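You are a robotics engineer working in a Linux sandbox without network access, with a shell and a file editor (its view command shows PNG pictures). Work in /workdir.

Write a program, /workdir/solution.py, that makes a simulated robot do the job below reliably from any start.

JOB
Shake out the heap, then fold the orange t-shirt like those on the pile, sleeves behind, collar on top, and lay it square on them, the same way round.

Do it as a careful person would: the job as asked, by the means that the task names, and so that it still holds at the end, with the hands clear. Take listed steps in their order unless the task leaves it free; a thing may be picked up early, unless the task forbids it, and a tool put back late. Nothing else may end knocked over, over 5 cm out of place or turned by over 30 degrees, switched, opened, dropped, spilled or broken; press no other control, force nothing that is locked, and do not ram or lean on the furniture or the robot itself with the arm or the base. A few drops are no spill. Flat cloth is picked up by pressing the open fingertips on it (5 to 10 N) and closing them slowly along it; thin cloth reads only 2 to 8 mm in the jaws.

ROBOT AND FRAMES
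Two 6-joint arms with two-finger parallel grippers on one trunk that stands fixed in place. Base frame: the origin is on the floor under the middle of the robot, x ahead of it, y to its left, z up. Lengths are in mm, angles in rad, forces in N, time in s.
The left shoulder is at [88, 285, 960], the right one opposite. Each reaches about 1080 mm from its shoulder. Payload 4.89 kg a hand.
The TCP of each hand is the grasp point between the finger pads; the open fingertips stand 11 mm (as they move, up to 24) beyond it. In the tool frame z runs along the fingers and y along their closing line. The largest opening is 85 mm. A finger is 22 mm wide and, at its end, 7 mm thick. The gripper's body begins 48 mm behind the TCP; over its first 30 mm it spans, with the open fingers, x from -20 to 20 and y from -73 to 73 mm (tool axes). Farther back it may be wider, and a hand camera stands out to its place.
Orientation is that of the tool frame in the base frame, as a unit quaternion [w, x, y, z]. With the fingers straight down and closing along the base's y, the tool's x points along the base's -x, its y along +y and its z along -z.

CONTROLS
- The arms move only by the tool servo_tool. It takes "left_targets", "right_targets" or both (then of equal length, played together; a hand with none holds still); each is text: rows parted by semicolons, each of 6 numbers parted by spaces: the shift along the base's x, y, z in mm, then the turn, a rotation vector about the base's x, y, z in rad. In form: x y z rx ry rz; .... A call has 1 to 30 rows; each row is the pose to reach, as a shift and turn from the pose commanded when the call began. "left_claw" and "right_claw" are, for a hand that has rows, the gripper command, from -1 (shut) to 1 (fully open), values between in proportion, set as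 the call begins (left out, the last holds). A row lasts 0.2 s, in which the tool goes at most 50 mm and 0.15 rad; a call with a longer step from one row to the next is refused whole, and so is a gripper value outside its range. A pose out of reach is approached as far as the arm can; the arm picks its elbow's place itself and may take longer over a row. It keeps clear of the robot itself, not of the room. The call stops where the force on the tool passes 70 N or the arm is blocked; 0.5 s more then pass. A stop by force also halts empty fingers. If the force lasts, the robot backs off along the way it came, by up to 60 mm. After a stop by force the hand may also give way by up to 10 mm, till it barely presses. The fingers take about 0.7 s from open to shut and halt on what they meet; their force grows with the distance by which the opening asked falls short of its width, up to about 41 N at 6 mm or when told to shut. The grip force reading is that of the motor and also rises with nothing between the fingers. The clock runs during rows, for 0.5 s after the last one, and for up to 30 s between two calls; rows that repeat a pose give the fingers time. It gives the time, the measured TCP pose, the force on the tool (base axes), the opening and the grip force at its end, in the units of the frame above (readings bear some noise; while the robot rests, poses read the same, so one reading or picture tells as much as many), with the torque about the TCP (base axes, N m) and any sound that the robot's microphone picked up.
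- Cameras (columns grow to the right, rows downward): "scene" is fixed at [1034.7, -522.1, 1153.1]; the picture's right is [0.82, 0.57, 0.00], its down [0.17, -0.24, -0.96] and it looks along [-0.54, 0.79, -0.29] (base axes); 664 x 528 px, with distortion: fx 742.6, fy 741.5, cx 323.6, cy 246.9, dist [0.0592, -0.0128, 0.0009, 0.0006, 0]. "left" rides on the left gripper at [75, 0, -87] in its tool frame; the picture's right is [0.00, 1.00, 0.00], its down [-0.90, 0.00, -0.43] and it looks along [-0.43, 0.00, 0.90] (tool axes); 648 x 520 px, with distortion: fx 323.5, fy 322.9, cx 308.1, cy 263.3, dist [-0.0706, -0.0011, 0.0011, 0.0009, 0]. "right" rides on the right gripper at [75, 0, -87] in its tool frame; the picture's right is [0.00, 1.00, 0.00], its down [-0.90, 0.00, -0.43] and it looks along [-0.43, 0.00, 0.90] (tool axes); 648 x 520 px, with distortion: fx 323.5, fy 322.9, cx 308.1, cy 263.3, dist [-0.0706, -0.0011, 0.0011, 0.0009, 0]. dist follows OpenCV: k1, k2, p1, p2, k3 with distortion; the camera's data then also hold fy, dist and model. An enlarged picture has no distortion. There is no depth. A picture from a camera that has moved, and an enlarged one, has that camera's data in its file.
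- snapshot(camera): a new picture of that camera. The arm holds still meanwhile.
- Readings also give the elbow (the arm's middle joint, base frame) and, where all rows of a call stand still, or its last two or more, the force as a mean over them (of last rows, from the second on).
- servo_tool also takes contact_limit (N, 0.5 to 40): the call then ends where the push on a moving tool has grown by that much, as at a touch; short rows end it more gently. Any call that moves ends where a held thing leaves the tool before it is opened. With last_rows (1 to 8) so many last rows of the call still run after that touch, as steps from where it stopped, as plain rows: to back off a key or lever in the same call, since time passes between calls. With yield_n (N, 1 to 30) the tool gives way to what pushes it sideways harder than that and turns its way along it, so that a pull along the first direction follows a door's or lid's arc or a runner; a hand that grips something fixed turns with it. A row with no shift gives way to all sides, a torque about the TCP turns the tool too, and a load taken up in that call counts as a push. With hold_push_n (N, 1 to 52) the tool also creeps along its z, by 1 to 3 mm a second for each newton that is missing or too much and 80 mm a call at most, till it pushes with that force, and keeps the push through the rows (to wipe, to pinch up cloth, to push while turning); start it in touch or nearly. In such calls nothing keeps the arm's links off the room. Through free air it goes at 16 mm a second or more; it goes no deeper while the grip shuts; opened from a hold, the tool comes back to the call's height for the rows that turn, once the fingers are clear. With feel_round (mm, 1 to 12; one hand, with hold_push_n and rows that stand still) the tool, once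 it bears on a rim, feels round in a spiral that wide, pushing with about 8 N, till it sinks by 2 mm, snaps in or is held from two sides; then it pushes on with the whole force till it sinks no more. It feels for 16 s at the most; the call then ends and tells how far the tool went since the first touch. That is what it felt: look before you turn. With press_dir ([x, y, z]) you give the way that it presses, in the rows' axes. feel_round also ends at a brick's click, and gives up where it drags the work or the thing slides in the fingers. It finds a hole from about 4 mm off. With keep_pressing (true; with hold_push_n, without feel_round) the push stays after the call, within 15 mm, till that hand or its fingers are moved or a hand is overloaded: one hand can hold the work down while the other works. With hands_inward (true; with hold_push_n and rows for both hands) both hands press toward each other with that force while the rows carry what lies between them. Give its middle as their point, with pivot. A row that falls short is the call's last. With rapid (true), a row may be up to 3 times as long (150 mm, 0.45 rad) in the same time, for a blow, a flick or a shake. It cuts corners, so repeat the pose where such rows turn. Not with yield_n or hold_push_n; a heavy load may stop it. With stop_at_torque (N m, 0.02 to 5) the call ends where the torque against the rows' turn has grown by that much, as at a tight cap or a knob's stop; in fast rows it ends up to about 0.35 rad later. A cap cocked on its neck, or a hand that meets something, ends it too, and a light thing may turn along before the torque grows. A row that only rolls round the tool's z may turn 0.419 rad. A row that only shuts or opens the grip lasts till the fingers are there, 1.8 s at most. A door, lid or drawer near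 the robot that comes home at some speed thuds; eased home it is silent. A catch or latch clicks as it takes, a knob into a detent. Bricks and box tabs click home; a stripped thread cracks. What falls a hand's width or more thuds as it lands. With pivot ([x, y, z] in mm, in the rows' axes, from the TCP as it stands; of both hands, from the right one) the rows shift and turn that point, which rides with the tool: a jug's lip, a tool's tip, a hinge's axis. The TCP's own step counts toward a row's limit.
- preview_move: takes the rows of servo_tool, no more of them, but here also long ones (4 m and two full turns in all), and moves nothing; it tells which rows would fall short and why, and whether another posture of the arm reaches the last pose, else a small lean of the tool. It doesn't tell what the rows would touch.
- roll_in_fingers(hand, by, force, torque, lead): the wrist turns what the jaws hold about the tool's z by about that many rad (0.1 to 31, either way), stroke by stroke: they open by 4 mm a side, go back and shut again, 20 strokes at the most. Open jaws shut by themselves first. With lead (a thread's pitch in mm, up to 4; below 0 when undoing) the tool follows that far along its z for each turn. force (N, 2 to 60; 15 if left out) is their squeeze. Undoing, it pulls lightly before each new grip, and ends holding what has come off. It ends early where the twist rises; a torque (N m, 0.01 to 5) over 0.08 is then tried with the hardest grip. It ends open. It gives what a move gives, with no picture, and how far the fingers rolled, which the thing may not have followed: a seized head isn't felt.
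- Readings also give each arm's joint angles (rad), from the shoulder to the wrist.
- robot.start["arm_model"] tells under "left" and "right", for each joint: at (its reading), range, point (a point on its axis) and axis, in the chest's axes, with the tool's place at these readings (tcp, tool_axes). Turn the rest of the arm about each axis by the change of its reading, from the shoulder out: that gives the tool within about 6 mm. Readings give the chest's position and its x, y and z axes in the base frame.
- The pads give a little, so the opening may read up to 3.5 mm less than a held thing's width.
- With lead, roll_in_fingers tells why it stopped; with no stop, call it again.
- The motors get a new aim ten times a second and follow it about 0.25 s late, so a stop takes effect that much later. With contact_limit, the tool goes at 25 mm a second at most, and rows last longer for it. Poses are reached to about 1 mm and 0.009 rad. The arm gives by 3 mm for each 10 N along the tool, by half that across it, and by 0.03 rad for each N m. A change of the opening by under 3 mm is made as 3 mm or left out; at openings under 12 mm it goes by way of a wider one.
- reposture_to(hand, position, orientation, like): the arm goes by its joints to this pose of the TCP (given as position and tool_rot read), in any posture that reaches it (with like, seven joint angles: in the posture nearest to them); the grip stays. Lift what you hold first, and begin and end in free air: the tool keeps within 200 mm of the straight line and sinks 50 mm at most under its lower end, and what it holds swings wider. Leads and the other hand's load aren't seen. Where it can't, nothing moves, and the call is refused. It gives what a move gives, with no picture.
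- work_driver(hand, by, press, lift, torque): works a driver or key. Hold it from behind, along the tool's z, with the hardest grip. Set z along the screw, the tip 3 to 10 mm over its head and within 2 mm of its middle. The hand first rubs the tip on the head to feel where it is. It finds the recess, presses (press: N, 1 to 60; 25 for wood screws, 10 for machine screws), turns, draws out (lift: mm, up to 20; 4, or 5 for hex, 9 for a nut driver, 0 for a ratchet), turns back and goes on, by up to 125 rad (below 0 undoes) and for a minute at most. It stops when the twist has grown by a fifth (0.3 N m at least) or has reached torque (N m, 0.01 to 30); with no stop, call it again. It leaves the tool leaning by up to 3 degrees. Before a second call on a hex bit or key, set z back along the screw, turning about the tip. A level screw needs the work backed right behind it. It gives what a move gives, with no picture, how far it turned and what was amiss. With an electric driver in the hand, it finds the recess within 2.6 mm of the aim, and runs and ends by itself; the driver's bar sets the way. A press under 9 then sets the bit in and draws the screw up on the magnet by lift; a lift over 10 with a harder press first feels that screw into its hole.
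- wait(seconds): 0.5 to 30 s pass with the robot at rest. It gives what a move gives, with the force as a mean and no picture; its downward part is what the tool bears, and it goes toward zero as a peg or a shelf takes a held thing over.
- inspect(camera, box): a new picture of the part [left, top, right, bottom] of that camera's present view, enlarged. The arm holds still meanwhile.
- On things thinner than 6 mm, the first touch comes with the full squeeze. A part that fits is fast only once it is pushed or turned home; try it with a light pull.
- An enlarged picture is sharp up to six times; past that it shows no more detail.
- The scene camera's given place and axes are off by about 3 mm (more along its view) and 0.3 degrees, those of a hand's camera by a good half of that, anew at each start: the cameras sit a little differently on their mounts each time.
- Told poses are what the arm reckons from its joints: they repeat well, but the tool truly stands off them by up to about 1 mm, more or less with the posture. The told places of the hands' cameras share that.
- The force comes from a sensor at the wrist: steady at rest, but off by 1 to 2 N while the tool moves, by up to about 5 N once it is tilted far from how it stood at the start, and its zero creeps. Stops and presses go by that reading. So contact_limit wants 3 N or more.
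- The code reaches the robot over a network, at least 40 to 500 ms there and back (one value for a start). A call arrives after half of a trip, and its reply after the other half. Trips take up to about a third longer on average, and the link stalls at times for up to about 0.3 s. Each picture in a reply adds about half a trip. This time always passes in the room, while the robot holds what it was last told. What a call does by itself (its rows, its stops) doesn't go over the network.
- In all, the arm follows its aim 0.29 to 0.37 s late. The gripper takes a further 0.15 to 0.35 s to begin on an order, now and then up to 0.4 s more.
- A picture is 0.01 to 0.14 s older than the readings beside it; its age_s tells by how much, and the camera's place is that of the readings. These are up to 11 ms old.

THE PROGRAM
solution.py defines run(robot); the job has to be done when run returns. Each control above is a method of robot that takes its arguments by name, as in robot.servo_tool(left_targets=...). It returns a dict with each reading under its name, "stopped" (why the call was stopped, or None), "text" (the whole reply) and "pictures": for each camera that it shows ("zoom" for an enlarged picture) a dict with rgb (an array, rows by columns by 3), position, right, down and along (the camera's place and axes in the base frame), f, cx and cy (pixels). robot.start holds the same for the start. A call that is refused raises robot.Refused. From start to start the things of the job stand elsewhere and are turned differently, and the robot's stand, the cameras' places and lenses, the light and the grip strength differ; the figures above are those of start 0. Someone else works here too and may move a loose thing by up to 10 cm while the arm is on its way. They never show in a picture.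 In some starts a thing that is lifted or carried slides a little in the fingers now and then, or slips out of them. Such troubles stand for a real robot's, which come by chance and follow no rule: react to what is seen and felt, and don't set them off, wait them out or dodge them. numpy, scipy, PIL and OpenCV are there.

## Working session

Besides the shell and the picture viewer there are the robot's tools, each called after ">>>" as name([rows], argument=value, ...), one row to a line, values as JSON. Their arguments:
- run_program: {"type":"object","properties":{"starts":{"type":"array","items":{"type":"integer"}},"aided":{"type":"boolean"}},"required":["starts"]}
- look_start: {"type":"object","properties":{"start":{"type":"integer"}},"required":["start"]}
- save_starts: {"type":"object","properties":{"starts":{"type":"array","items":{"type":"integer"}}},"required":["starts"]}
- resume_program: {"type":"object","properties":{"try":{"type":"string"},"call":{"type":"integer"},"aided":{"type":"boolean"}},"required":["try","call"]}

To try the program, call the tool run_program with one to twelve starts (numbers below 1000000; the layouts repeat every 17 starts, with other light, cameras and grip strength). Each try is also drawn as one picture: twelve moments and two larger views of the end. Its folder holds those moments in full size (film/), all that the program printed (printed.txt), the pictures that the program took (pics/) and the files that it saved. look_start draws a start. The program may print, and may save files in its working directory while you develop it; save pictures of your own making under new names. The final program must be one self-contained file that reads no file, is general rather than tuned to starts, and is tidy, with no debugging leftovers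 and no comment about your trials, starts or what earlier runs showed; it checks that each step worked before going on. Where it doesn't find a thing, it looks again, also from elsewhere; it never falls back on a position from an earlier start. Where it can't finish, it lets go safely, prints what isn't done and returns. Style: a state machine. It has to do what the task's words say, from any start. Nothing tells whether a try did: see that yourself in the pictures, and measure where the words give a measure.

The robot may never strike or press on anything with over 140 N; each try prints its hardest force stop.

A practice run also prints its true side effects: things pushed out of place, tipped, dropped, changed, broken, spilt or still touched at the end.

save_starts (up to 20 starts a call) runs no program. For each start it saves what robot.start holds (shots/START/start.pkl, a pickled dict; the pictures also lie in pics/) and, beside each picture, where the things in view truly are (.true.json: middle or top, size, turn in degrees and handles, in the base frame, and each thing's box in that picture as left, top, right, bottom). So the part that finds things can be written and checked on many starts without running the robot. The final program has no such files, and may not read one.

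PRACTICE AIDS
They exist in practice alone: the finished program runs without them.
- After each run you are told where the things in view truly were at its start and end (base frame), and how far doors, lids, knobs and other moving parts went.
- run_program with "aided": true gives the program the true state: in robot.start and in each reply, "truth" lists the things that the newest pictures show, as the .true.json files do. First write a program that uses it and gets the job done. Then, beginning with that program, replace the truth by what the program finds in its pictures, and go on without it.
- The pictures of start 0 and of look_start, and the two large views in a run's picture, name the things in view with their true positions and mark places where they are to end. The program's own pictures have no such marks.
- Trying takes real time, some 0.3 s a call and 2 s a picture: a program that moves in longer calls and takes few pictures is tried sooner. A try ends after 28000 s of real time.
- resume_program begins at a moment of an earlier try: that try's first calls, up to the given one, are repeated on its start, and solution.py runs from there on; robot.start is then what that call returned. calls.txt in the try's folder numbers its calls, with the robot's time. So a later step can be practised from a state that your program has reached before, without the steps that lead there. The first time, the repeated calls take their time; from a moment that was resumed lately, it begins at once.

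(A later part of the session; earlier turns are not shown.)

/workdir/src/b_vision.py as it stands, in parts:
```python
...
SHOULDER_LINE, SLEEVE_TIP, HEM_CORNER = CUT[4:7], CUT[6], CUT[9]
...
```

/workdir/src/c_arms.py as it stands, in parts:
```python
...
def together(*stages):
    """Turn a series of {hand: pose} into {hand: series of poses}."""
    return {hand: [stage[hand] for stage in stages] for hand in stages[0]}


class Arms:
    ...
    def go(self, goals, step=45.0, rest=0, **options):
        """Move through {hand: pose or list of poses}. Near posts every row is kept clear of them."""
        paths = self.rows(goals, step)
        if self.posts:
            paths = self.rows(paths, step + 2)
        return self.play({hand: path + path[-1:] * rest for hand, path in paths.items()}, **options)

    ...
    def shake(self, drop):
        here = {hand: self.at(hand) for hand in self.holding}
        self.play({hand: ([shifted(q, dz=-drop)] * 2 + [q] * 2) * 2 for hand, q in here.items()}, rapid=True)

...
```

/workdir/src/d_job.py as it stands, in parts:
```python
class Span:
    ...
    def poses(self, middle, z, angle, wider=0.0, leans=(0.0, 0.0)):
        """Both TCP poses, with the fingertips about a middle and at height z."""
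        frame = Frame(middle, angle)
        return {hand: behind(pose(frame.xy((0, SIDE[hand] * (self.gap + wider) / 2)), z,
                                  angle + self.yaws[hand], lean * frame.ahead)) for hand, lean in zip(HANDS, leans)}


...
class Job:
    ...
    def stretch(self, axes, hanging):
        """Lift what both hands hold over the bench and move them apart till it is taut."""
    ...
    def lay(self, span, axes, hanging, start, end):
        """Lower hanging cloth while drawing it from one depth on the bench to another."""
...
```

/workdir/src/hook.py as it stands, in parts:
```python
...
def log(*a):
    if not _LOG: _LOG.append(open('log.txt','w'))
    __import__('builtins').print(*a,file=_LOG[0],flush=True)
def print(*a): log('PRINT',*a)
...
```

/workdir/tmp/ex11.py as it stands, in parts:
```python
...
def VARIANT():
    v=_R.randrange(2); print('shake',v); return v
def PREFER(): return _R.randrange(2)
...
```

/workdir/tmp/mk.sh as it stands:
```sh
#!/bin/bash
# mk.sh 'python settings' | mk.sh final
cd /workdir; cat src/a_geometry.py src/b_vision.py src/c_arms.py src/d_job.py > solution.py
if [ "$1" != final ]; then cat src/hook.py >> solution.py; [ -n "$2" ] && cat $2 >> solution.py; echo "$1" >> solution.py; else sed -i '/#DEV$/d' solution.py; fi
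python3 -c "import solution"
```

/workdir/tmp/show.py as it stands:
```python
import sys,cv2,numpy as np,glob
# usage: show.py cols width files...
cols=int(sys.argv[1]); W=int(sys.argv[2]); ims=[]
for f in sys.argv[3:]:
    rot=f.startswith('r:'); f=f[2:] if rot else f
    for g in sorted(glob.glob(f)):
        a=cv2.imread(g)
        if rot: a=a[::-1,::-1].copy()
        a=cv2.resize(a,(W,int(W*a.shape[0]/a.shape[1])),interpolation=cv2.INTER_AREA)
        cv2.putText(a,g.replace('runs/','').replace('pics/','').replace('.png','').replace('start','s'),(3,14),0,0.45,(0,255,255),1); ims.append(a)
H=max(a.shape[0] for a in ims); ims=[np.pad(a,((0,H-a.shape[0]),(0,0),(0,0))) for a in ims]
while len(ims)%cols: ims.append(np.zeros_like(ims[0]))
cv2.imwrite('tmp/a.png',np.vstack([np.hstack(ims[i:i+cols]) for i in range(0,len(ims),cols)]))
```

```bash
cd /workdir && cat src/b_vision.py; cat src/hook.py
```

```text
# ---------------------------------------------------------------- pictures

CELL = 2.0
GRID_CORNER = np.array([200.0, -750.0])
GRID_SIZE = (540, 850)
MAT_TINT = (0.63, 0.85)    # the mat's red and blue as shares of its green; it sets the white balance


def to_cells(xy):
    return ((np.asarray(xy, float) - GRID_CORNER) / CELL)[..., ::-1]


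def to_xy(cells):
    return np.asarray(cells, float)[..., ::-1] * CELL + GRID_CORNER


def disk(radius):
    n = 2 * round(radius / CELL) + 1
    return cv2.getStructuringElement(cv2.MORPH_ELLIPSE, (n, n))


def filled(polygon, grow=0):
    """Mask of a polygon on the grid, grown or (below 0) shrunk."""
    mask = np.zeros(GRID_SIZE, np.uint8)
    cv2.fillPoly(mask, [np.round(to_cells(polygon) * 8).astype(np.int32)], 1, shift=3)
    return (cv2.dilate if grow > 0 else cv2.erode)(mask, disk(abs(grow))) > 0


def outlines(mask, least=4000):
    """Outlines of the patches of a mask, the largest first."""
    found, _ = cv2.findContours(mask.astype(np.uint8), cv2.RETR_EXTERNAL, cv2.CHAIN_APPROX_NONE)
    found = sorted(found, key=cv2.contourArea, reverse=True)
    return [to_xy(c[:, 0]) for c in found if cv2.contourArea(c) * CELL ** 2 > least]


def project(picture, points):
    """Pixel columns and rows of points in the base frame."""
    axes = np.array([picture["right"], picture["down"], picture["along"]], float)
    q = (points - np.array(picture["position"], float)) @ axes.T
    x, y = (q[..., i] / np.maximum(q[..., 2], 1e-3) for i in (0, 1))
    k1, k2, p1, p2, k3 = picture.get("dist", np.zeros(5))
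    r2 = np.minimum(x * x + y * y, 3.0)
    k = 1 + r2 * (k1 + r2 * (k2 + r2 * k3))
    u = x * k + 2 * p1 * x * y + p2 * (r2 + 2 * x * x)
    v = y * k + p1 * (r2 + 2 * y * y) + 2 * p2 * x * y
    return u * picture["f"] + picture["cx"], v * picture.get("fy", picture["f"]) + picture["cy"]


class Plan:
    """A picture redrawn on the level plane at a height, with masks of what it shows."""

    def __init__(self, picture, height):
        x, y = (GRID_CORNER[i] + CELL * np.arange(GRID_SIZE[i]) for i in (0, 1))
        grid = np.stack(np.meshgrid(x, y, [height], indexing="ij"), -1)[:, :, 0]
        u, v = (a.astype(np.float32) for a in project(picture, grid))
        rows, columns = picture["rgb"].shape[:2]
        self.seen = (u > 0) & (u < columns - 1) & (v > 0) & (v < rows - 1)
        self.rgb = cv2.remap(picture["rgb"], u, v, cv2.INTER_LINEAR)
        r, g, b = cv2.split(cv2.GaussianBlur(self.rgb, (3, 3), 0).astype(np.float32) + 4)
        green = (g > 1.25 * r) & (g > 0.95 * b) & (g > 25)
        self.mat = cv2.morphologyEx(green.astype(np.uint8), cv2.MORPH_OPEN, disk(6)) > 0
        if np.sum(self.mat & self.seen) > 500:
            r, b = (c * share / np.median((c / g)[self.mat & self.seen]) for c, share in zip((r, b), MAT_TINT))
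        orange = (r > 1.47 * g) & (g > 1.15 * b) & (r > 45)
        orange = cv2.morphologyEx(orange.astype(np.uint8), cv2.MORPH_OPEN, disk(2))
        orange |= cv2.dilate(orange, disk(4)) & (r > 1.3 * g)
        self.cloth = cv2.morphologyEx(orange, cv2.MORPH_CLOSE, disk(4)) > 0

    def outline_at(self, point, without=None):
        """The outline of the cloth at or nearest to a point, or None."""
        cloth = self.cloth if without is None else self.cloth & ~without
        return max(outlines(cloth), key=lambda o: depth_in(o, point), default=None)

    def printed(self, polygon):
        """The places within a polygon that show the pale print."""
        within = filled(polygon, -8) & self.seen
        if not within.any():
            return np.zeros((0, 2))
        _, saturation, value = cv2.split(cv2.cvtColor(self.rgb, cv2.COLOR_RGB2HSV))
        pale = (saturation < 0.6 * np.median(saturation[within])) & (value >= np.median(value[within]))
        return to_xy(np.argwhere(within & pale)[:, ::-1])

    def shows_print(self, polygon):
        return len(self.printed(polygon)) * CELL ** 2 > 700


def find_mat(plans):
    """The x of the mat's near edge and the y of its right and left ends, or None."""
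    mat, seen = (np.any([getattr(plan, name) for plan in plans], axis=0) for name in ("mat", "seen"))
    columns = np.flatnonzero(mat.sum(axis=0) > 40)
    rows = mat.argmax(axis=0)[columns]
    edged = seen[np.maximum(rows - 8, 0), columns]
    if edged.sum() < 150:
        return None
    near = np.percentile(rows[edged], 35)
    columns = columns[rows < near + 40]
    (x, right), (_, left) = to_xy([(columns.min(), near), (columns.max(), near)])
    return x, right, left


def find_bare_spot(plans, point):
    """The place nearest to a point where the mat is bare for a hand's width around."""
    mat, cloth = (np.any([getattr(plan, name) for plan in plans], axis=0) for name in ("mat", "cloth"))
    bare = to_xy(np.argwhere(cv2.erode((mat & ~cloth).astype(np.uint8), disk(54)))[:, ::-1])
    return bare[np.argmin(distances(bare, point))]


def find_posts(pictures, table, edge):
    """Upright posts short of the table's edge: places that look dark at every height in every picture."""
    dark = np.zeros(GRID_SIZE, bool)
    dark[:int((edge - GRID_CORNER[0]) / CELL)] = True
    for picture in pictures:
        limit = 0.5 * np.median(picture["rgb"].max(axis=2))
        for height in table + np.arange(-60, 181, 60):
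            plan = Plan(picture, height)
            dark &= plan.seen & (plan.rgb.max(axis=2) < limit)
    return [centroid(outline) for outline in outlines(dark, 20)]


# ---------------------------------------------------------------- the shirt's shape

# Half the cut of the shirt, from the neck to the hem. Ahead is toward the collar.
CUT = np.array([(-15, 0), (-14, 25), (-8, 40), (0, 48), (-12, 58), (-47, 128),
                (-110, 240), (-196, 195), (-187, 156), (-437, 157)], float)
SHOULDER_LINE, SLEEVE_TIP, HEM_CORNER = CUT[4:7], CUT[6], CUT[9]
PRINT_TO_COLLAR = 152.0
SHIRT_LENGTH = -HEM_CORNER[0]


def on_shoulder_line(across):
    return np.array([np.interp(abs(across), SHOULDER_LINE[:, 1], SHOULDER_LINE[:, 0]), across])


class Pattern:
    """The shirt's outline, flat or folded. folds: side (1, -1) -> half width at that shoulder."""

    def __init__(self, folds=(), length=SHIRT_LENGTH, taper=0.0):
        def half(side):
            if side not in folds:
                return CUT * [1, side]
            return np.vstack([CUT[:5], on_shoulder_line(folds[side]), (-length, folds[side] - taper)]) * [1, side]
        self.polygon = np.vstack([half(1), half(-1)[:0:-1]])
        self.points, self.normals = resample(self.polygon)


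class Fit(Frame):
    """A pattern drawn onto a seen outline from a first guess, and how well the two agree."""

    def __init__(self, pattern, outline, guess):
        super().__init__(guess.origin, guess.angle)
        self.pattern, self.outline = pattern, outline
        points, normals = resample(outline)
        tree = cKDTree(np.c_[pattern.points, 25 * pattern.normals])
        for gate in (25, 18, 12, 10, 8, 8):
            p, n = self.own(points), normals @ turning(self.angle)
            nearest = tree.query(np.c_[p, 25 * n])[1]
            q, m = pattern.points[nearest], pattern.normals[nearest]
            good = (distances(p, q) < gate) & (np.sum(n * m, axis=1) > 0.8)
            if good.sum() < 8:
                break
            p, q, m = p[good], q[good], m[good]
            middle = q.mean(axis=0)
            arm = (q - middle) / 100
            rows = np.c_[m, arm[:, 0] * m[:, 1] - arm[:, 1] * m[:, 0]]
            step = np.linalg.solve(rows.T @ rows + 0.5 * np.eye(3), rows.T @ np.sum((p - q) * m, axis=1))
            angle = self.angle + step[2] / 100
            super().__init__(self.xy(middle + step[:2]) - turning(angle) @ middle, angle)
        self.polygon = self.xy(pattern.polygon)
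        drawn = np.c_[self.xy(pattern.points), 15 * pattern.normals @ turning(self.angle).T]
        self.gaps = cKDTree(np.c_[points, 15 * normals]).query(drawn)[0]
        seen, shape = filled(outline), filled(self.polygon)
        self.match = float(np.mean(np.exp(-(self.gaps / 12) ** 2)))
        self.cover = np.sum(seen & shape) / max(shape.sum(), 1)
        self.outside = np.sum(seen & ~filled(self.polygon, 8)) * CELL ** 2

    def agrees_at(self, own, radius=45):
        """The share of the pattern's edge near a point that the outline follows."""
        return float(np.mean(self.gaps[distances(self.pattern.points, own) < radius] < 14))

    def hem_corner(self, side):
        """Where the seen hem and side seam would meet, in the pattern's axes."""
        along, across = (self.own(self.outline) * [1, side] - HEM_CORNER).T
        hem = along[(np.abs(along) < 30) & (np.abs(across + 55) < 25)]
        seam = across[(np.abs(across) < 30) & (np.abs(along - 55) < 25)]
        return (HEM_CORNER + [np.median(edge) if len(edge) else 0 for edge in (hem, seam)]) * [1, side]

    def sleeve_share(self, side):
        """The cloth seen beyond a side seam, as a share of a whole sleeve."""
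        beyond = filled(self.xy(np.array([(0, 170), (0, 300), (-260, 300), (-260, 170)]) * [1, side]))
        return np.sum(beyond & filled(self.outline)) / max(np.sum(beyond & filled(self.polygon)), 1)

    def edge_near(self, own, inset):
        """The point just inside the outline nearest to a point of the pattern, and the normal there."""
        points, normals = resample(self.outline, 4.0, 3.5)
        i = np.argmin(distances(points, self.xy(own)))
        return points[i] - inset * normals[i], normals[i]


def find_pattern(pattern, outline):
    """The best fit of a pattern to an outline that may show only a part of it."""
    points, normals = (a[::2] for a in resample(outline))
    seen, own = (np.arctan2(n[:, 1], n[:, 0]) for n in (normals, pattern.normals))
    middle, own_middle = points.mean(axis=0), pattern.points.mean(axis=0)
    guesses = []
    for angle in np.arange(0, 2 * np.pi, np.pi / 30):
        i, j = np.nonzero(np.abs(wrap(seen[:, None] - own[None] - angle)) < 0.25)
        shifts = points[i] - (pattern.points[j] - own_middle) @ turning(angle).T - middle
        votes = np.histogram2d(*shifts.T, bins=60, range=[[-240, 240]] * 2)[0]
        votes = cv2.GaussianBlur(votes, (0, 0), 0.9)
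        shift = np.array(np.unravel_index(votes.argmax(), votes.shape)) * 8 - 236
        guesses.append((votes.max(), Frame(middle + shift - turning(angle) @ own_middle, angle)))
    guesses.sort(key=lambda guess: -guess[0])
    fits = [Fit(pattern, outline, guess) for _, guess in guesses[:20]]
    return max(fits, key=lambda fit: fit.match + fit.cover - fit.outside / 90000)


FLAT = Pattern()
FOLDED = Pattern({1: 89, -1: 89}, 220)


def find_folded(plan):
    """The fit of the folded shirt that shows its print, or None."""
    fits = [find_pattern(FOLDED, outline) for outline in outlines(plan.cloth, 25000) if plan.shows_print(outline)]
    fits = [fit for fit in fits if fit.match > 0.3 and fit.cover > 0.8 and plan.shows_print(fit.polygon)]
    return max(fits, key=lambda fit: fit.match, default=None)


class Box(Frame):
    """The rectangle of a folded shirt, from its outline. Ahead is toward the collar."""

    def __init__(self, outline, angle):
        points, normals = resample(outline, 3.0, 3.0)
        for gate in (0.45, 0.25, 0.2):
            off = wrap(4 * (np.arctan2(normals[:, 1], normals[:, 0]) - angle)) / 4
            angle += np.sum(off[np.abs(off) < gate]) / max(np.sum(np.abs(off) < gate), 1)
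        p, n = points @ turning(angle), normals @ turning(angle)
        edges = p[n[:, 0] < -0.85, 0], p[n[:, 1] < -0.85, 1], p[n[:, 1] > 0.85, 1]
        if min(map(len, edges)) < 10:
            raise Trouble("the folded shirt has no straight edges")
        bottom, right, left = map(np.median, edges)
        low, high = np.array([bottom, right]), np.array([p[:, 0].max(), left])
        super().__init__(turning(angle) @ (low + high) / 2, angle)
        self.size = high - low
        self.length, self.width = self.size
        self.sticks_out = float(np.max(np.abs(self.own(points)) - self.size / 2))

    @property
    def polygon(self):
        return self.xy(np.array([(1, 1), (1, -1), (-1, -1), (-1, 1)]) * self.size / 2)




# ================= development hook =================
import time as _time, pickle as _pickle, os as _os, traceback as _tb
_LOG=[]; _N=[0]; _T0=_time.time(); _PLAN=[None]; _DRAW=[]; _STATE=['']; _K=[0]
def log(*a):
    if not _LOG: _LOG.append(open('log.txt','w'))
    __import__('builtins').print(*a,file=_LOG[0],flush=True)
def print(*a): log('PRINT',*a)
def I(v): return np.round(v).astype(int).tolist()
def _flush():
    p=_PLAN[0]; _PLAN[0]=None
    if p is None or p.state=='survey' and not _DRAW: _DRAW.clear(); return
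    im=p.rgb.copy(); txt=[]
    for kind,d in _DRAW:
        if kind=='poly': cv2.polylines(im,[np.round(to_cells(d)*8).astype(np.int32)],True,(255,255,0),1,cv2.LINE_AA,3)
        elif kind=='pt': cv2.circle(im,tuple(int(v) for v in to_cells(d[:2])),3,(0,80,255),-1)
        else: txt.append(d)
    c,r=p.focus
    c0,r0=np.maximum(to_cells(np.array(c)-r).astype(int),0); n=int(r)
    im=im[r0:r0+n,c0:c0+n][::-1,::-1]; im=cv2.resize(im,(360,360),interpolation=cv2.INTER_CUBIC)
    for k,t in enumerate([f'{p.n} {p.state}']+txt[-2:]): cv2.putText(im,t,(3,354-14*k),0,0.42,(255,255,255),1,cv2.LINE_AA)
    _K[0]+=1; cv2.imwrite('v%03d_%s.png'%(p.n,p.state),im[:,:,::-1]); _DRAW.clear()
_plan_init=Plan.__init__
def _pi(self,picture,height):
    _plan_init(self,picture,height); _flush(); self.n=_N[0]; self.state=_STATE[0]; c=picture['position']
    self.focus=((c[0]+255,c[1]+20),330) if 'dist' not in picture or not np.any(picture['dist']) else (((800,c[1]),400) if self.state=='survey' else ((c[0]+100,c[1]),220) if c[2]<1030 else (c[:2],190))
    _PLAN[0]=self
Plan.__init__=_pi
_inside=[0]; _fp=find_pattern
def _note(f):
    t='m%.2f c%.2f o%d a%d %s'%(f.match,f.cover,f.outside,math.degrees(f.angle),I(f.origin)); log('   fit',t); _DRAW.extend([('poly',f.polygon),('txt',t)])
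def find_pattern(*a):
    _inside[0]=1; f=_fp(*a); _inside[0]=0; _note(f); return f
_fit_init=Fit.__init__
def _fi(self,*a):
    _fit_init(self,*a)
    if not _inside[0]: _note(self)
Fit.__init__=_fi
_box_init=Box.__init__
def _bi(self,*a):
    _box_init(self,*a); t='%s %s a%.1f out%d'%(I(self.origin),I(self.size),math.degrees(self.angle),self.sticks_out); log('   box',t)
    _DRAW[:]=[('poly',self.polygon),('txt',t)]
Box.__init__=_bi
_pinch=Arms.pinch
def _p(self,tips,*a,**k):
    _DRAW.extend(('pt',q) for q in tips.values()); _flush(); return _pinch(self,tips,*a,**k)
Arms.pinch=_p
_play=Arms.play
def _pl(self,paths,*a,**k):
    if self.posts:
        c=[min(distances(posture(h,q)[1],p).min()-70 for q in path for p in self.posts) for h,path in paths.items()]
        if min(c)<15: log('   post clearance',list(paths),I(c),I(self.posts))
    return _play(self,paths,*a,**k)
Arms.play=_pl
class _Spy:
    def __init__(s,r): s.r=r; s.start=r.start; s.Refused=r.Refused; s.arms=None
    def __getattr__(s,name):
        def call(**kw):
            r=getattr(s.r,name)(**kw); _N[0]+=1
            if 'left_position' in r and s.arms:
                s.arms.reading=r; a=s.arms
                log(_N[0],'r%.0f t%.0f'%(_time.time()-_T0,r['time_s']),(r.get('stopped') or '')[17:80],
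                    *['%s%s y%.2f l%.2f F%s w%s'%(h[0].upper(),I(a.position(h)),a.at(h)[3],norm(a.at(h)[4:]),I(r[h+'_contact_force']),r[h+'_grip_width']) for h in HANDS if h+'_targets' in kw])
                extra=[l for l in r['text'].split('\n') if l and not l.startswith(('left','right','chest','time_s','stopped'))]
                if extra: log('   text',' | '.join(extra)[:300])
            elif r.get('truth'):
                for t in r['truth']:
                    if 'orange' in t['name']: log('   truth',{k:(I(t[k]) if k!='lies_open' else t[k]) for k in t if k in('centre','yaw','top_z','own_corners','neck','lies_open')})
            return r
        return call
def _pack(v):
    if isinstance(v,(Frame,Pattern)): return {'__c':type(v).__name__,**{k:_pack(x) for k,x in v.__dict__.items()}}
    return v
def _unpack(v):
    if isinstance(v,dict) and '__c' in v:
        o=object.__new__(globals()[v['__c']]); o.__dict__.update({k:_unpack(x) for k,x in v.items() if k!='__c' and not(k=='polygon' and v['__c']=='Box')}); return o
    return v
_attempt=Job.attempt
def _a(self,state):
    n=state.__name__; log('== %s (after call %d)'%(n,_N[0]),'table %.1f top %.1f'%(self.table,self.pile_top),self.folds or '')
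    _pickle.dump((n,self.arms.holding,{'leftmost':self.arms.leftmost,'posts':self.arms.posts,**{k:_pack(v) for k,v in self.__dict__.items() if k!='arms'}}),open('state_%d_%s.pkl'%(_N[0],n),'wb'))
    if self.visits[n]>STOP.get(n,99) or self.arms.reading['time_s']>LIMIT: _flush(); raise SystemError('stop at '+n)
    _STATE[0]=n
    return _attempt(self,state)
Job.attempt=_a
STOP={}; LIMIT=1e9; RESUME=None; EXTRA=None
def run(robot):
    spy=_Spy(robot); job=Job(spy); spy.arms=job.arms; state=None
    try:
        if RESUME:
            n,job.arms.holding,d=_pickle.load(open(RESUME,'rb')); job.__dict__.update({k:_unpack(v) for k,v in d.items()})
            job.arms.posts=job.__dict__.pop('posts',[]); job.arms.leftmost=job.__dict__.pop('leftmost',704 if job.arms.posts else np.inf)
            if job.size is None: job.size=job.pile.size
            _N[0]=int(_os.path.basename(RESUME).split('_')[1]); job.visits[n]-=1; state=getattr(job,n)
            if 'left_position' not in robot.start: job.arms.reading=spy.wait(seconds=0.5)
        if EXTRA: state=EXTRA(job,state)
        if state or not EXTRA: job.run(state)
    except SystemError as e: log(e)
    except Exception: log(_tb.format_exc()); __import__('builtins').print('CRASH')
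    _flush()
```

```bash
cd /workdir && sed -n 305,445p src/d_job.py; cat tmp/ex11.py; cat tmp/sum.sh tmp/rep.sh
```

```text
    def pick_up(self):
        (hand,) = self.grips
        self.park(OTHER[hand])
        try:
            self.arms.pinch(self.grips, 40, above=140)
        except Missed:
            return self.find_end
        return self.shake_out

    def shake_out(self):
        """Let the shirt hang from one hand, shake it, and trail it along the bench."""
        (hand,) = self.arms.holding
        side, here = SIDE[hand], self.arms.at(hand)

        start, end = self.bench.trails[hand]

        def over(share, height, yaw, lean=(0, 0)):
            return pose(start + share * (end - start), self.table + height, self.bench.angle - side * yaw, lean)

        self.arms.go({hand: [pose(here[:2], max(here[2], self.table + 220), here[3]), over(0.66, 570, 0.4)],
                      OTHER[hand]: self.out_of_the_way(OTHER[hand])}, opening=OPEN)
        self.arms.shake(80)
        self.arms.go({hand: over(0, 550, 0.5, (0.4, -0.5 * side))}, rest=2)
        self.arms.go({hand: [over(0.06, 410, 0.5), over(0.54, 170, 0.4), over(1, 45, 0.3)]}, step=40)
        self.where, self.spreads = (start + end) / 2, 0
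        return self.draw_out

    def draw_out(self):
        """Take the trailing corner too, pull the shirt taut between the hands and lay it out."""
        (holder,) = self.arms.holding
        hand = OTHER[holder]
        _, outline = self.look_at_bench(hand, 120)
        if outline is None:
            raise Trouble("the trailing corner is not in sight")
        for end, inward in ends_of(outline, distances(outline, self.arms.position(holder)[:2])):
            tips = self.arms.pinch_pose(hand, end + 20 * inward, self.table, perp(inward))
            if tips is not None and self.on_table(tips):
                break
        else:
            raise Trouble("the trailing corner is out of reach")
        self.arms.pinch({hand: tips}, 40, above=90)
        shake = VARIANT()  #DEV
        span = self.stretch(self.bench.drawing, 390 if shake else 290)
        if span.gap < 370 and hand in self.bench.trails:
            self.arms.let_go([holder])
            return self.shake_out
        if shake:
            self.arms.shake(110)
        self.lay(span, self.bench.drawing, 290, 355, 35)
        return self.judge

    def stretch(self, axes, hanging):
        """Lift what both hands hold over the bench and move them apart till it is taut."""
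        span, middle, z = Span(self.arms), axes.xy((150, 0)), self.table + hanging + 36
        self.arms.go(together(span.poses(0.7 * span.middle + 0.3 * middle, self.table + 146, span.angle),
                              span.poses(middle, z, axes.angle)), step=40)
        for _ in range(4):
            if self.arms.go(Span(self.arms).poses(middle, z, axes.angle, wider=70), contact_limit=3):
                break
        span = Span(self.arms)
        span.gap -= 6
        return span

    def lay(self, span, axes, hanging, start, end):
        """Lower hanging cloth while drawing it from one depth on the bench to another."""
        def at(depth, height):
            return span.poses(axes.xy((depth, 0)), self.table + height, axes.angle)

        way = np.sign(end - start)
        self.arms.go(at(start, hanging + 36), step=40, rest=2)
        self.arms.go(together(at(start + 20 * way, hanging - 34), at(end - 30 * way, 39), at(end, 14)), step=35)
        self.arms.let_go(HANDS)
        self.where = axes.xy((170, 0))

    def judge(self):
        """See how the shirt lies and choose what it needs next."""
        plan, outline = self.look_at_bench()
        if outline is None:
            return self.survey
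        self.where, self.folds = centroid(outline), {}
        self.shirt = fit = find_pattern(FLAT, outline)
        if fit.match < 0.25 or fit.cover < 0.4 or fit.outside > 4000:
            return self.find_end
        back_up = not plan.shows_print(outline)
        if back_up and self.lies_flat(fit):
            self.left_to_do = "the shirt is not folded or laid on the pile"
            return self.fold_side
        # Each hand needs the half of the shirt that lies on its side once the shirt is face down.
        sides = {hand: SIDE[hand] * (1 if back_up else -1) for hand in HANDS}
        self.grips = self.sleeve_grips(fit, sides)
        if self.grips and self.spreads < (3 if self.sleeves_open(fit) else 1):
            return self.spread
        self.grips = self.corner_grip(fit, sides)
        return self.pick_up if self.grips else self.find_end

    def sleeve_grips(self, fit, sides):
        """Pinches on the tops of both sleeves, if the shoulders lie open and the hands need not cross."""
        if max(fit.agrees_at(on_shoulder_line(70 * side), 70) for side in (1, -1)) < 0.6:
            return None
        edges = {hand: fit.edge_near(on_shoulder_line(165 * sides[hand]), 8) for hand in HANDS}
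        if unit(edges["left"][0] - edges["right"][0])[1] < 0.4:
            return None
        grips = {hand: self.arms.pinch_pose(hand, point, self.table, normal, self.bench.angle - 0.8 * SIDE[hand])
                 for hand, (point, normal) in edges.items()}
        return grips if all(tips is not None and self.on_table(tips) for tips in grips.values()) else None

    def corner_grip(self, fit, sides):
        """A pinch on a corner of the hem or the tip of a sleeve that lies open, by the hand of its side."""
        first = PREFER()  #DEV
        corners = [(fit.agrees_at(corner * [1, sides[hand]]), weight, hand, corner)
                   for hand in self.bench.trails for corner, weight in ((HEM_CORNER, 1 - first), (SLEEVE_TIP, first))]
        for seen, weight, hand, corner in sorted(corners, key=lambda c: -c[0] - 0.5 * c[1]):
            point, normal = fit.edge_near(corner * [1, sides[hand]], 18)
            tips = self.arms.pinch_pose(hand, point, self.table, perp(normal))
            if seen > 0.4 and tips is not None and self.on_table(tips):
                print("corner", "hem" if corner is HEM_CORNER else "sleeve", round(seen, 2), round(fit.match, 2))  #DEV
                return {hand: tips}
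        return None

    @staticmethod
    def sleeves_open(fit):
        return min(fit.sleeve_share(side) for side in (1, -1)) > 0.85

    def lies_flat(self, fit):
        hem = self.bench.own(fit.xy((-SHIRT_LENGTH, 0)))
        placed = abs(wrap(fit.angle - self.bench.angle)) < 0.15 and 0 < hem[0] < 75 and abs(hem[1]) < 60
        sharp = all(fit.agrees_at(HEM_CORNER * [1, side], 70) > 0.7
                    and depth_in(fit.outline, fit.xy(fit.hem_corner(side))) > -9.5 for side in (1, -1))
        return placed and sharp and fit.match > 0.68 and fit.cover > 0.94 and self.sleeves_open(fit)

    def spread(self):
        """Hold the shirt by both sleeves, shake it and lay it face down, collar away."""
        try:
            self.arms.pinch(self.grips, 30, above=90)
        except Missed:
            return self.judge
        self.spreads += 1
        span = self.stretch(self.bench, 390)
        self.arms.shake(110)
        self.lay(span, self.bench, 390, -30, 372)
        return self.judge
import random as _r
_R=_r.Random(_time.time_ns()+_os.getpid())
def VARIANT():
    v=_R.randrange(2); print('shake',v); return v
def PREFER(): return _R.randrange(2)
Job.lies_flat=lambda self,fit: False
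_sp=Job.spread
def spread(self):
    r=_sp(self); self.spreads=5; return r
Job.spread=spread
#!/bin/bash
# sum.sh NNN : compact log + key pictures
cd /workdir; date; fs=""
for d in runs/$1_*; do echo -n "${d#runs/}: "; grep -e '^==' -e PRINT -e box -e Error -e 'stop at' $d/log.txt | sed 's/ (after call \([0-9]*\)).*//; s/^== //; s/   box \[[^]]*\] /b/; s/PRINT //' | tr '\n' '|' | sed 's/^survey|measure|b[^|]*|\(b[^|]*\)|find_end/\1/; s/pick_up|shake_out|draw_out|judge/PSDJ/g; s/spread|judge/S/g'; grep '^[0-9]' $d/log.txt | tail -1 | cut -d' ' -f3
for p in "fold_hem head" "turn_shirt tail" "take_up tail" "fetch_pile tail" "check_stack tail"; do set -- $1 $p; f=$(ls $d/v*$2.png 2>/dev/null| $3 -1); fs="$fs ${f:-tmp/blank.png}"; done; done
python3 tmp/show.py 10 200 $fs
#!/bin/bash
# rep.sh run-glob [lines]
cd /workdir; date; for d in runs/$1; do echo "#### $d"; sed 's/(.* hand): the force on the tool changed by as much as was a[s]*/TOUCH/' $d/log.txt | grep -v "${3:-^zzz}" | cut -c1-170 | tail -${2:-100}; done
python3 tmp/show.py 6 320 "runs/$1/v*.png"
```

```bash
cd /workdir && python3 - <<'E'
import re
p='src/d_job.py'; s=open(p).read()
s=s.replace("""        shake = VARIANT()  #DEV
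        span = self.stretch(self.bench.drawing, 390 if shake else 290)
""","""        span = self.stretch(self.bench.drawing)
""").replace("""        if shake:
            self.arms.shake(110)
        self.lay(span, self.bench.drawing, 290""","""        self.arms.shake(110)
        self.lay(span, self.bench.drawing, 290""")
s=s.replace("def stretch(self, axes, hanging):","def stretch(self, axes):").replace("self.table + hanging + 36\n        self.arms.go(together(span.poses(0.7","self.table + 426\n        self.arms.go(together(span.poses(0.7").replace("self.stretch(self.bench, 390)","self.stretch(self.bench)")
s=s.replace("        first = PREFER()  #DEV\n","").replace("((HEM_CORNER, 1 - first), (SLEEVE_TIP, first))","((HEM_CORNER, 1), (SLEEVE_TIP, 0))")
open(p,'w').write(s)
E
cat tmp/off.py; ls runs | tail -14; ls runs/052_start54 | head -80; grep -n -A3 '== judge' runs/052_start54/log.txt | head -60
```

```text
import sys,json,glob,math,cv2,numpy as np
sys.path.insert(0,'/workdir')
exec(''.join(open(f'/workdir/src/{f}.py').read() for f in('a_geometry','b_vision','c_arms','d_job')))
def I(v): return np.round(v).astype(int).tolist()
def pic(path):
    d=json.load(open(path[:-4]+'.json')); d['rgb']=cv2.imread(path)[:,:,::-1].copy(); return d
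051_start90
051_start92
052_start54
052_start71
052_start74
052_start80
052_start81
052_start82
052_start83
052_start84
052_start86
052_start87
052_start92
052_start94
calls.txt
film
film.png
log.txt
pics
printed.txt
solution.py
state_0_survey.pkl
state_103_judge.pkl
state_105_find_end.pkl
state_107_pick_up.pkl
state_111_shake_out.pkl
state_115_draw_out.pkl
state_126_judge.pkl
state_128_find_end.pkl
state_130_pick_up.pkl
state_134_shake_out.pkl
state_138_draw_out.pkl
state_149_judge.pkl
state_151_find_end.pkl
state_153_pick_up.pkl
state_157_shake_out.pkl
state_15_make_room.pkl
state_161_draw_out.pkl
state_172_judge.pkl
state_174_find_end.pkl
state_176_pick_up.pkl
state_180_shake_out.pkl
state_184_draw_out.pkl
state_195_judge.pkl
state_197_find_end.pkl
state_199_pick_up.pkl
state_23_make_room.pkl
state_25_find_end.pkl
state_27_pick_up.pkl
state_31_shake_out.pkl
state_35_draw_out.pkl
state_47_judge.pkl
state_49_spread.pkl
state_59_judge.pkl
state_61_pick_up.pkl
state_65_shake_out.pkl
state_69_draw_out.pkl
state_6_measure.pkl
state_81_judge.pkl
state_83_pick_up.pkl
state_87_shake_out.pkl
state_91_draw_out.pkl
v003_survey.png
v006_survey.png
v008_measure.png
v012_measure.png
v017_make_room.png
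v025_make_room.png
v027_find_end.png
v037_draw_out.png
v049_judge.png
v061_judge.png
v071_draw_out.png
v083_judge.png
v093_draw_out.png
v105_judge.png
v107_find_end.png
v117_draw_out.png
v128_judge.png
v130_find_end.png
v140_draw_out.png
v151_judge.png
v153_find_end.png
v163_draw_out.png
v174_judge.png
v176_find_end.png
v186_draw_out.png
v197_judge.png
v199_find_end.png
62:== judge (after call 47) table 729.9 top 770.8 
63-48 r579 t115  L[489, 316, 1200] y0.35 l0.13 F[0, 0, -1] w85.3 R[514, -124, 950] y0.36 l0.00 F[0, 0, 0] w84.7
64-   fit m0.55 c0.71 o296 a24 [790, 441]
65-== spread (after call 49) table 729.9 top 770.8 
--
76:== judge (after call 59) table 729.9 top 770.8 
77-60 r699 t143  L[487, 316, 1200] y0.35 l0.13 F[0, 0, 0] w85.3 R[513, -124, 950] y0.34 l0.01 F[0, 0, 0] w85.3
78-   fit m0.80 c0.98 o964 a21 [875, 431]
79-PRINT corner hem 1.0 0.8
--
103:== judge (after call 81) table 729.9 top 770.8 
104-82 r1012 t197  L[488, 316, 1200] y0.35 l0.14 F[0, 1, -1] w85.3 R[513, -124, 949] y0.35 l0.00 F[0, 0, 0] w84.7
105-   fit m0.51 c0.64 o52 a-44 [711, 153]
106-PRINT corner sleeve 1.0 0.51
--
130:== judge (after call 103) table 729.9 top 770.8 
131-104 r1397 t248  L[488, 316, 1200] y0.35 l0.13 F[0, 0, -1] w85.3 R[514, -124, 950] y0.34 l0.01 F[0, 0, 0] w85.3
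132-   fit m0.34 c0.38 o568 a125 [343, 583]
133-== find_end (after call 105) table 729.9 top 770.8 
--
157:== judge (after call 126) table 729.9 top 770.8 
158-127 r1808 t300  L[488, 316, 1200] y0.36 l0.13 F[0, 1, 0] w85.3 R[514, -124, 950] y0.35 l0.01 F[0, 0, 0] w84.7
159-   fit m0.19 c0.32 o0 a77 [713, 582]
160-== find_end (after call 128) table 729.9 top 770.8 
--
184:== judge (after call 149) table 729.9 top 770.8 
185-150 r2270 t357  L[487, 316, 1199] y0.35 l0.13 F[0, 0, -2] w85.3 R[514, -124, 950] y0.35 l0.00 F[0, 1, 0] w85.3
186-   fit m0.22 c0.22 o916 a-30 [604, 264]
187-== find_end (after call 151) table 729.9 top 770.8 
--
211:== judge (after call 172) table 729.9 top 770.8 
212-173 r2732 t416  L[488, 316, 1200] y0.35 l0.13 F[-1, 1, -1] w85.3 R[514, -125, 950] y0.35 l0.00 F[0, 1, 0] w85.3
213-   fit m0.21 c0.21 o1240 a179 [166, 335]
214-== find_end (after call 174) table 729.9 top 770.8 
--
238:== judge (after call 195) table 729.9 top 770.8 
239-196 r3047 t469  L[489, 316, 1200] y0.35 l0.13 F[0, 1, -1] w85.3 R[514, -125, 950] y0.35 l0.00 F[0, 1, 0] w85.3
240-   fit m0.18 c0.33 o1136 a-98 [631, 112]
241-== find_end (after call 197) table 729.9 top 770.8 
```

```bash
cd /workdir && python3 tmp/show.py 6 320 "runs/052_start54/v0[2-9]*.png" "runs/052_start54/v1*.png"; tmp/mk.sh final; cp solution.py keep/final_053.py
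```

```text
(no output)
```

View /workdir/tmp/a.png

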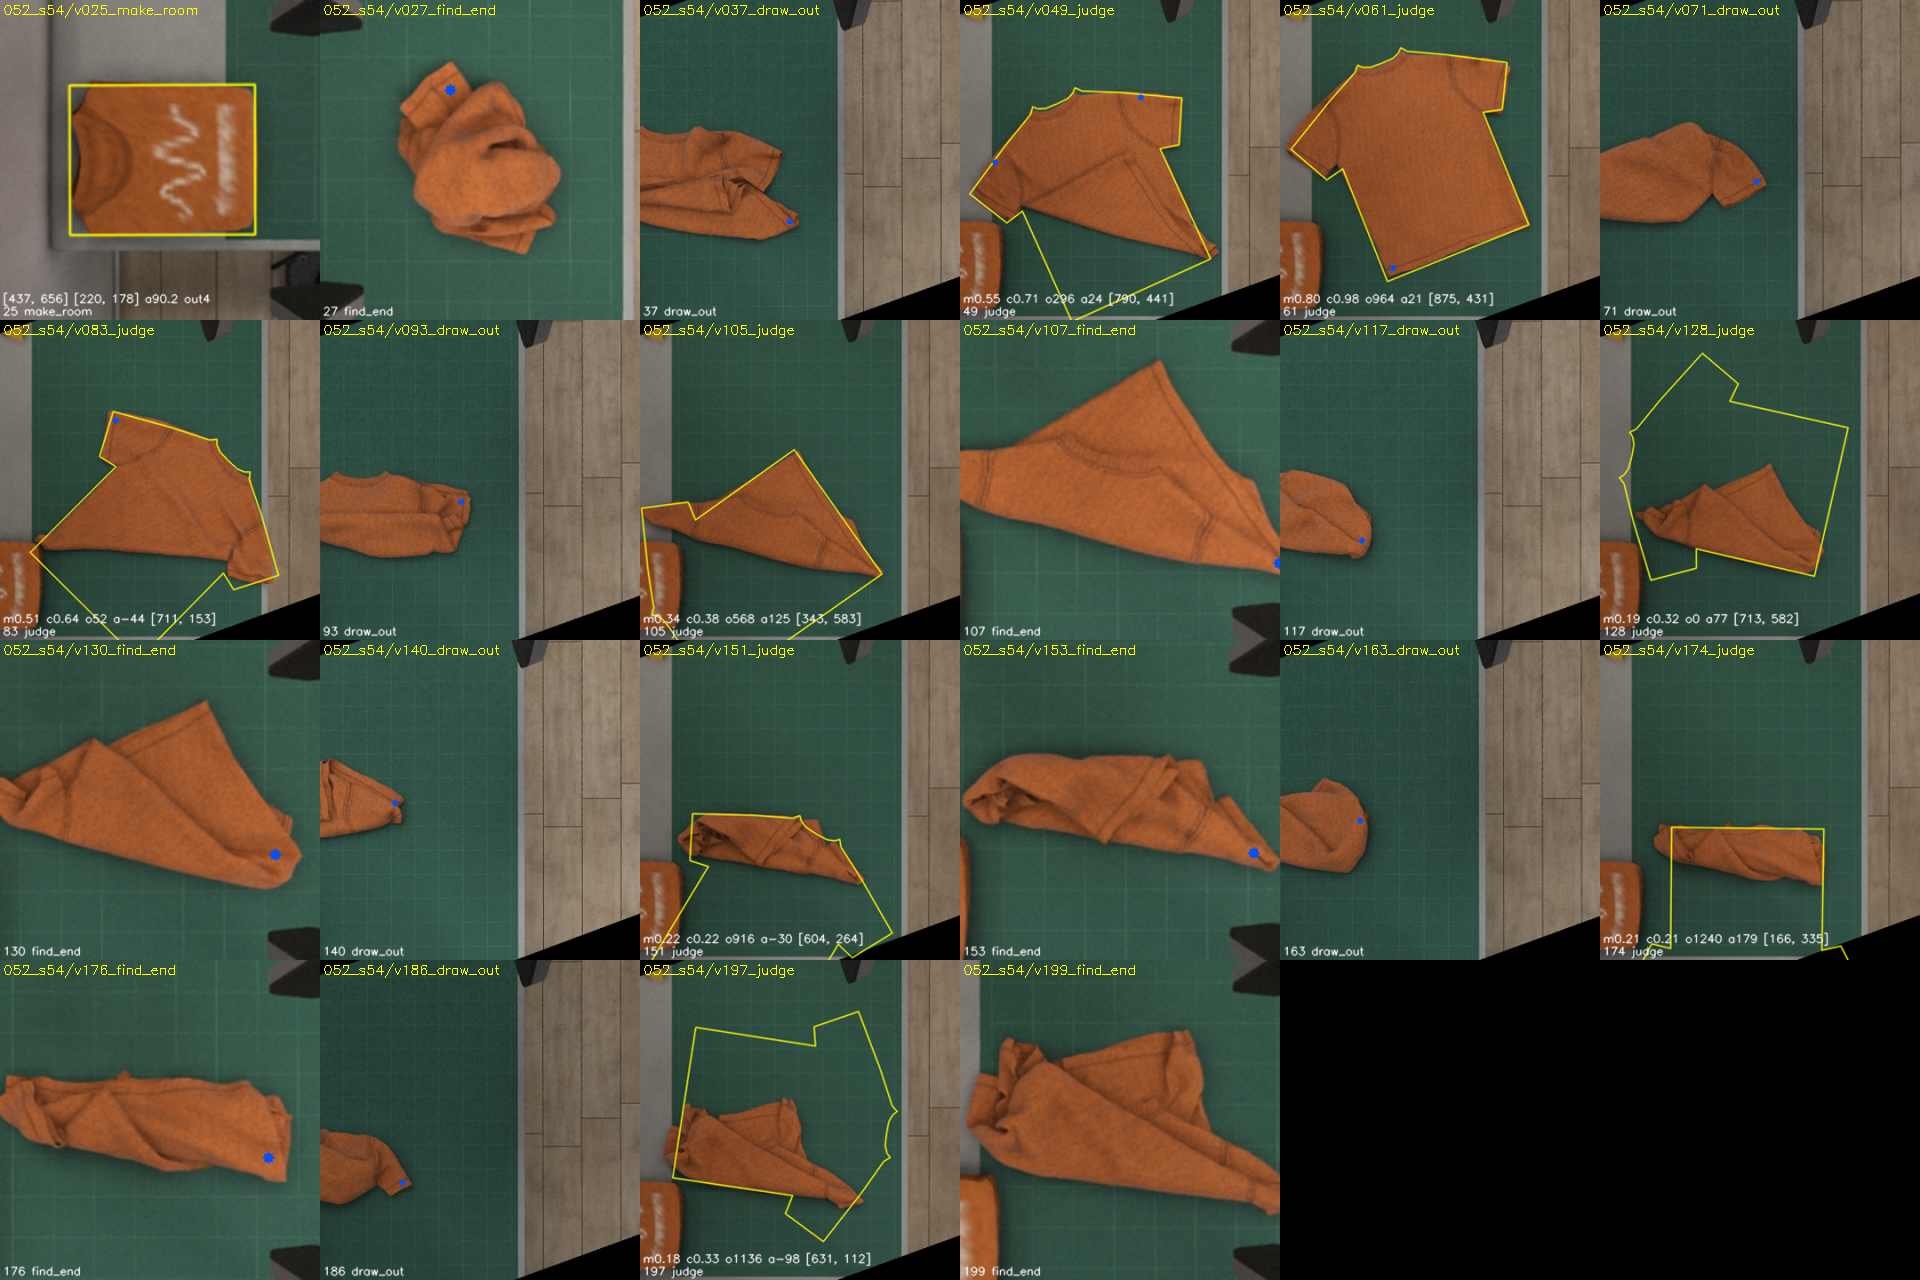

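```bash
cd /workdir && python3 - <<'E'
import glob,re,os
out=[]
for d in sorted(glob.glob('runs/04[5-9]_*')+glob.glob('runs/05*')):
    if not os.path.exists(d+'/log.txt'): continue
    st=re.findall(r'^== (\w+) \(after call (\d+)\)',open(d+'/log.txt').read(),re.M)
    for (a,n),(b,m) in zip(st,st[1:]):
        if a=='judge' and b=='find_end':
            f=glob.glob(d+'/v%03d_judge.png'%int(m))
            out+=f
print(len(out))
os.system('python3 tmp/show.py 8 240 '+' '.join(out))
E
```

```text
62
```

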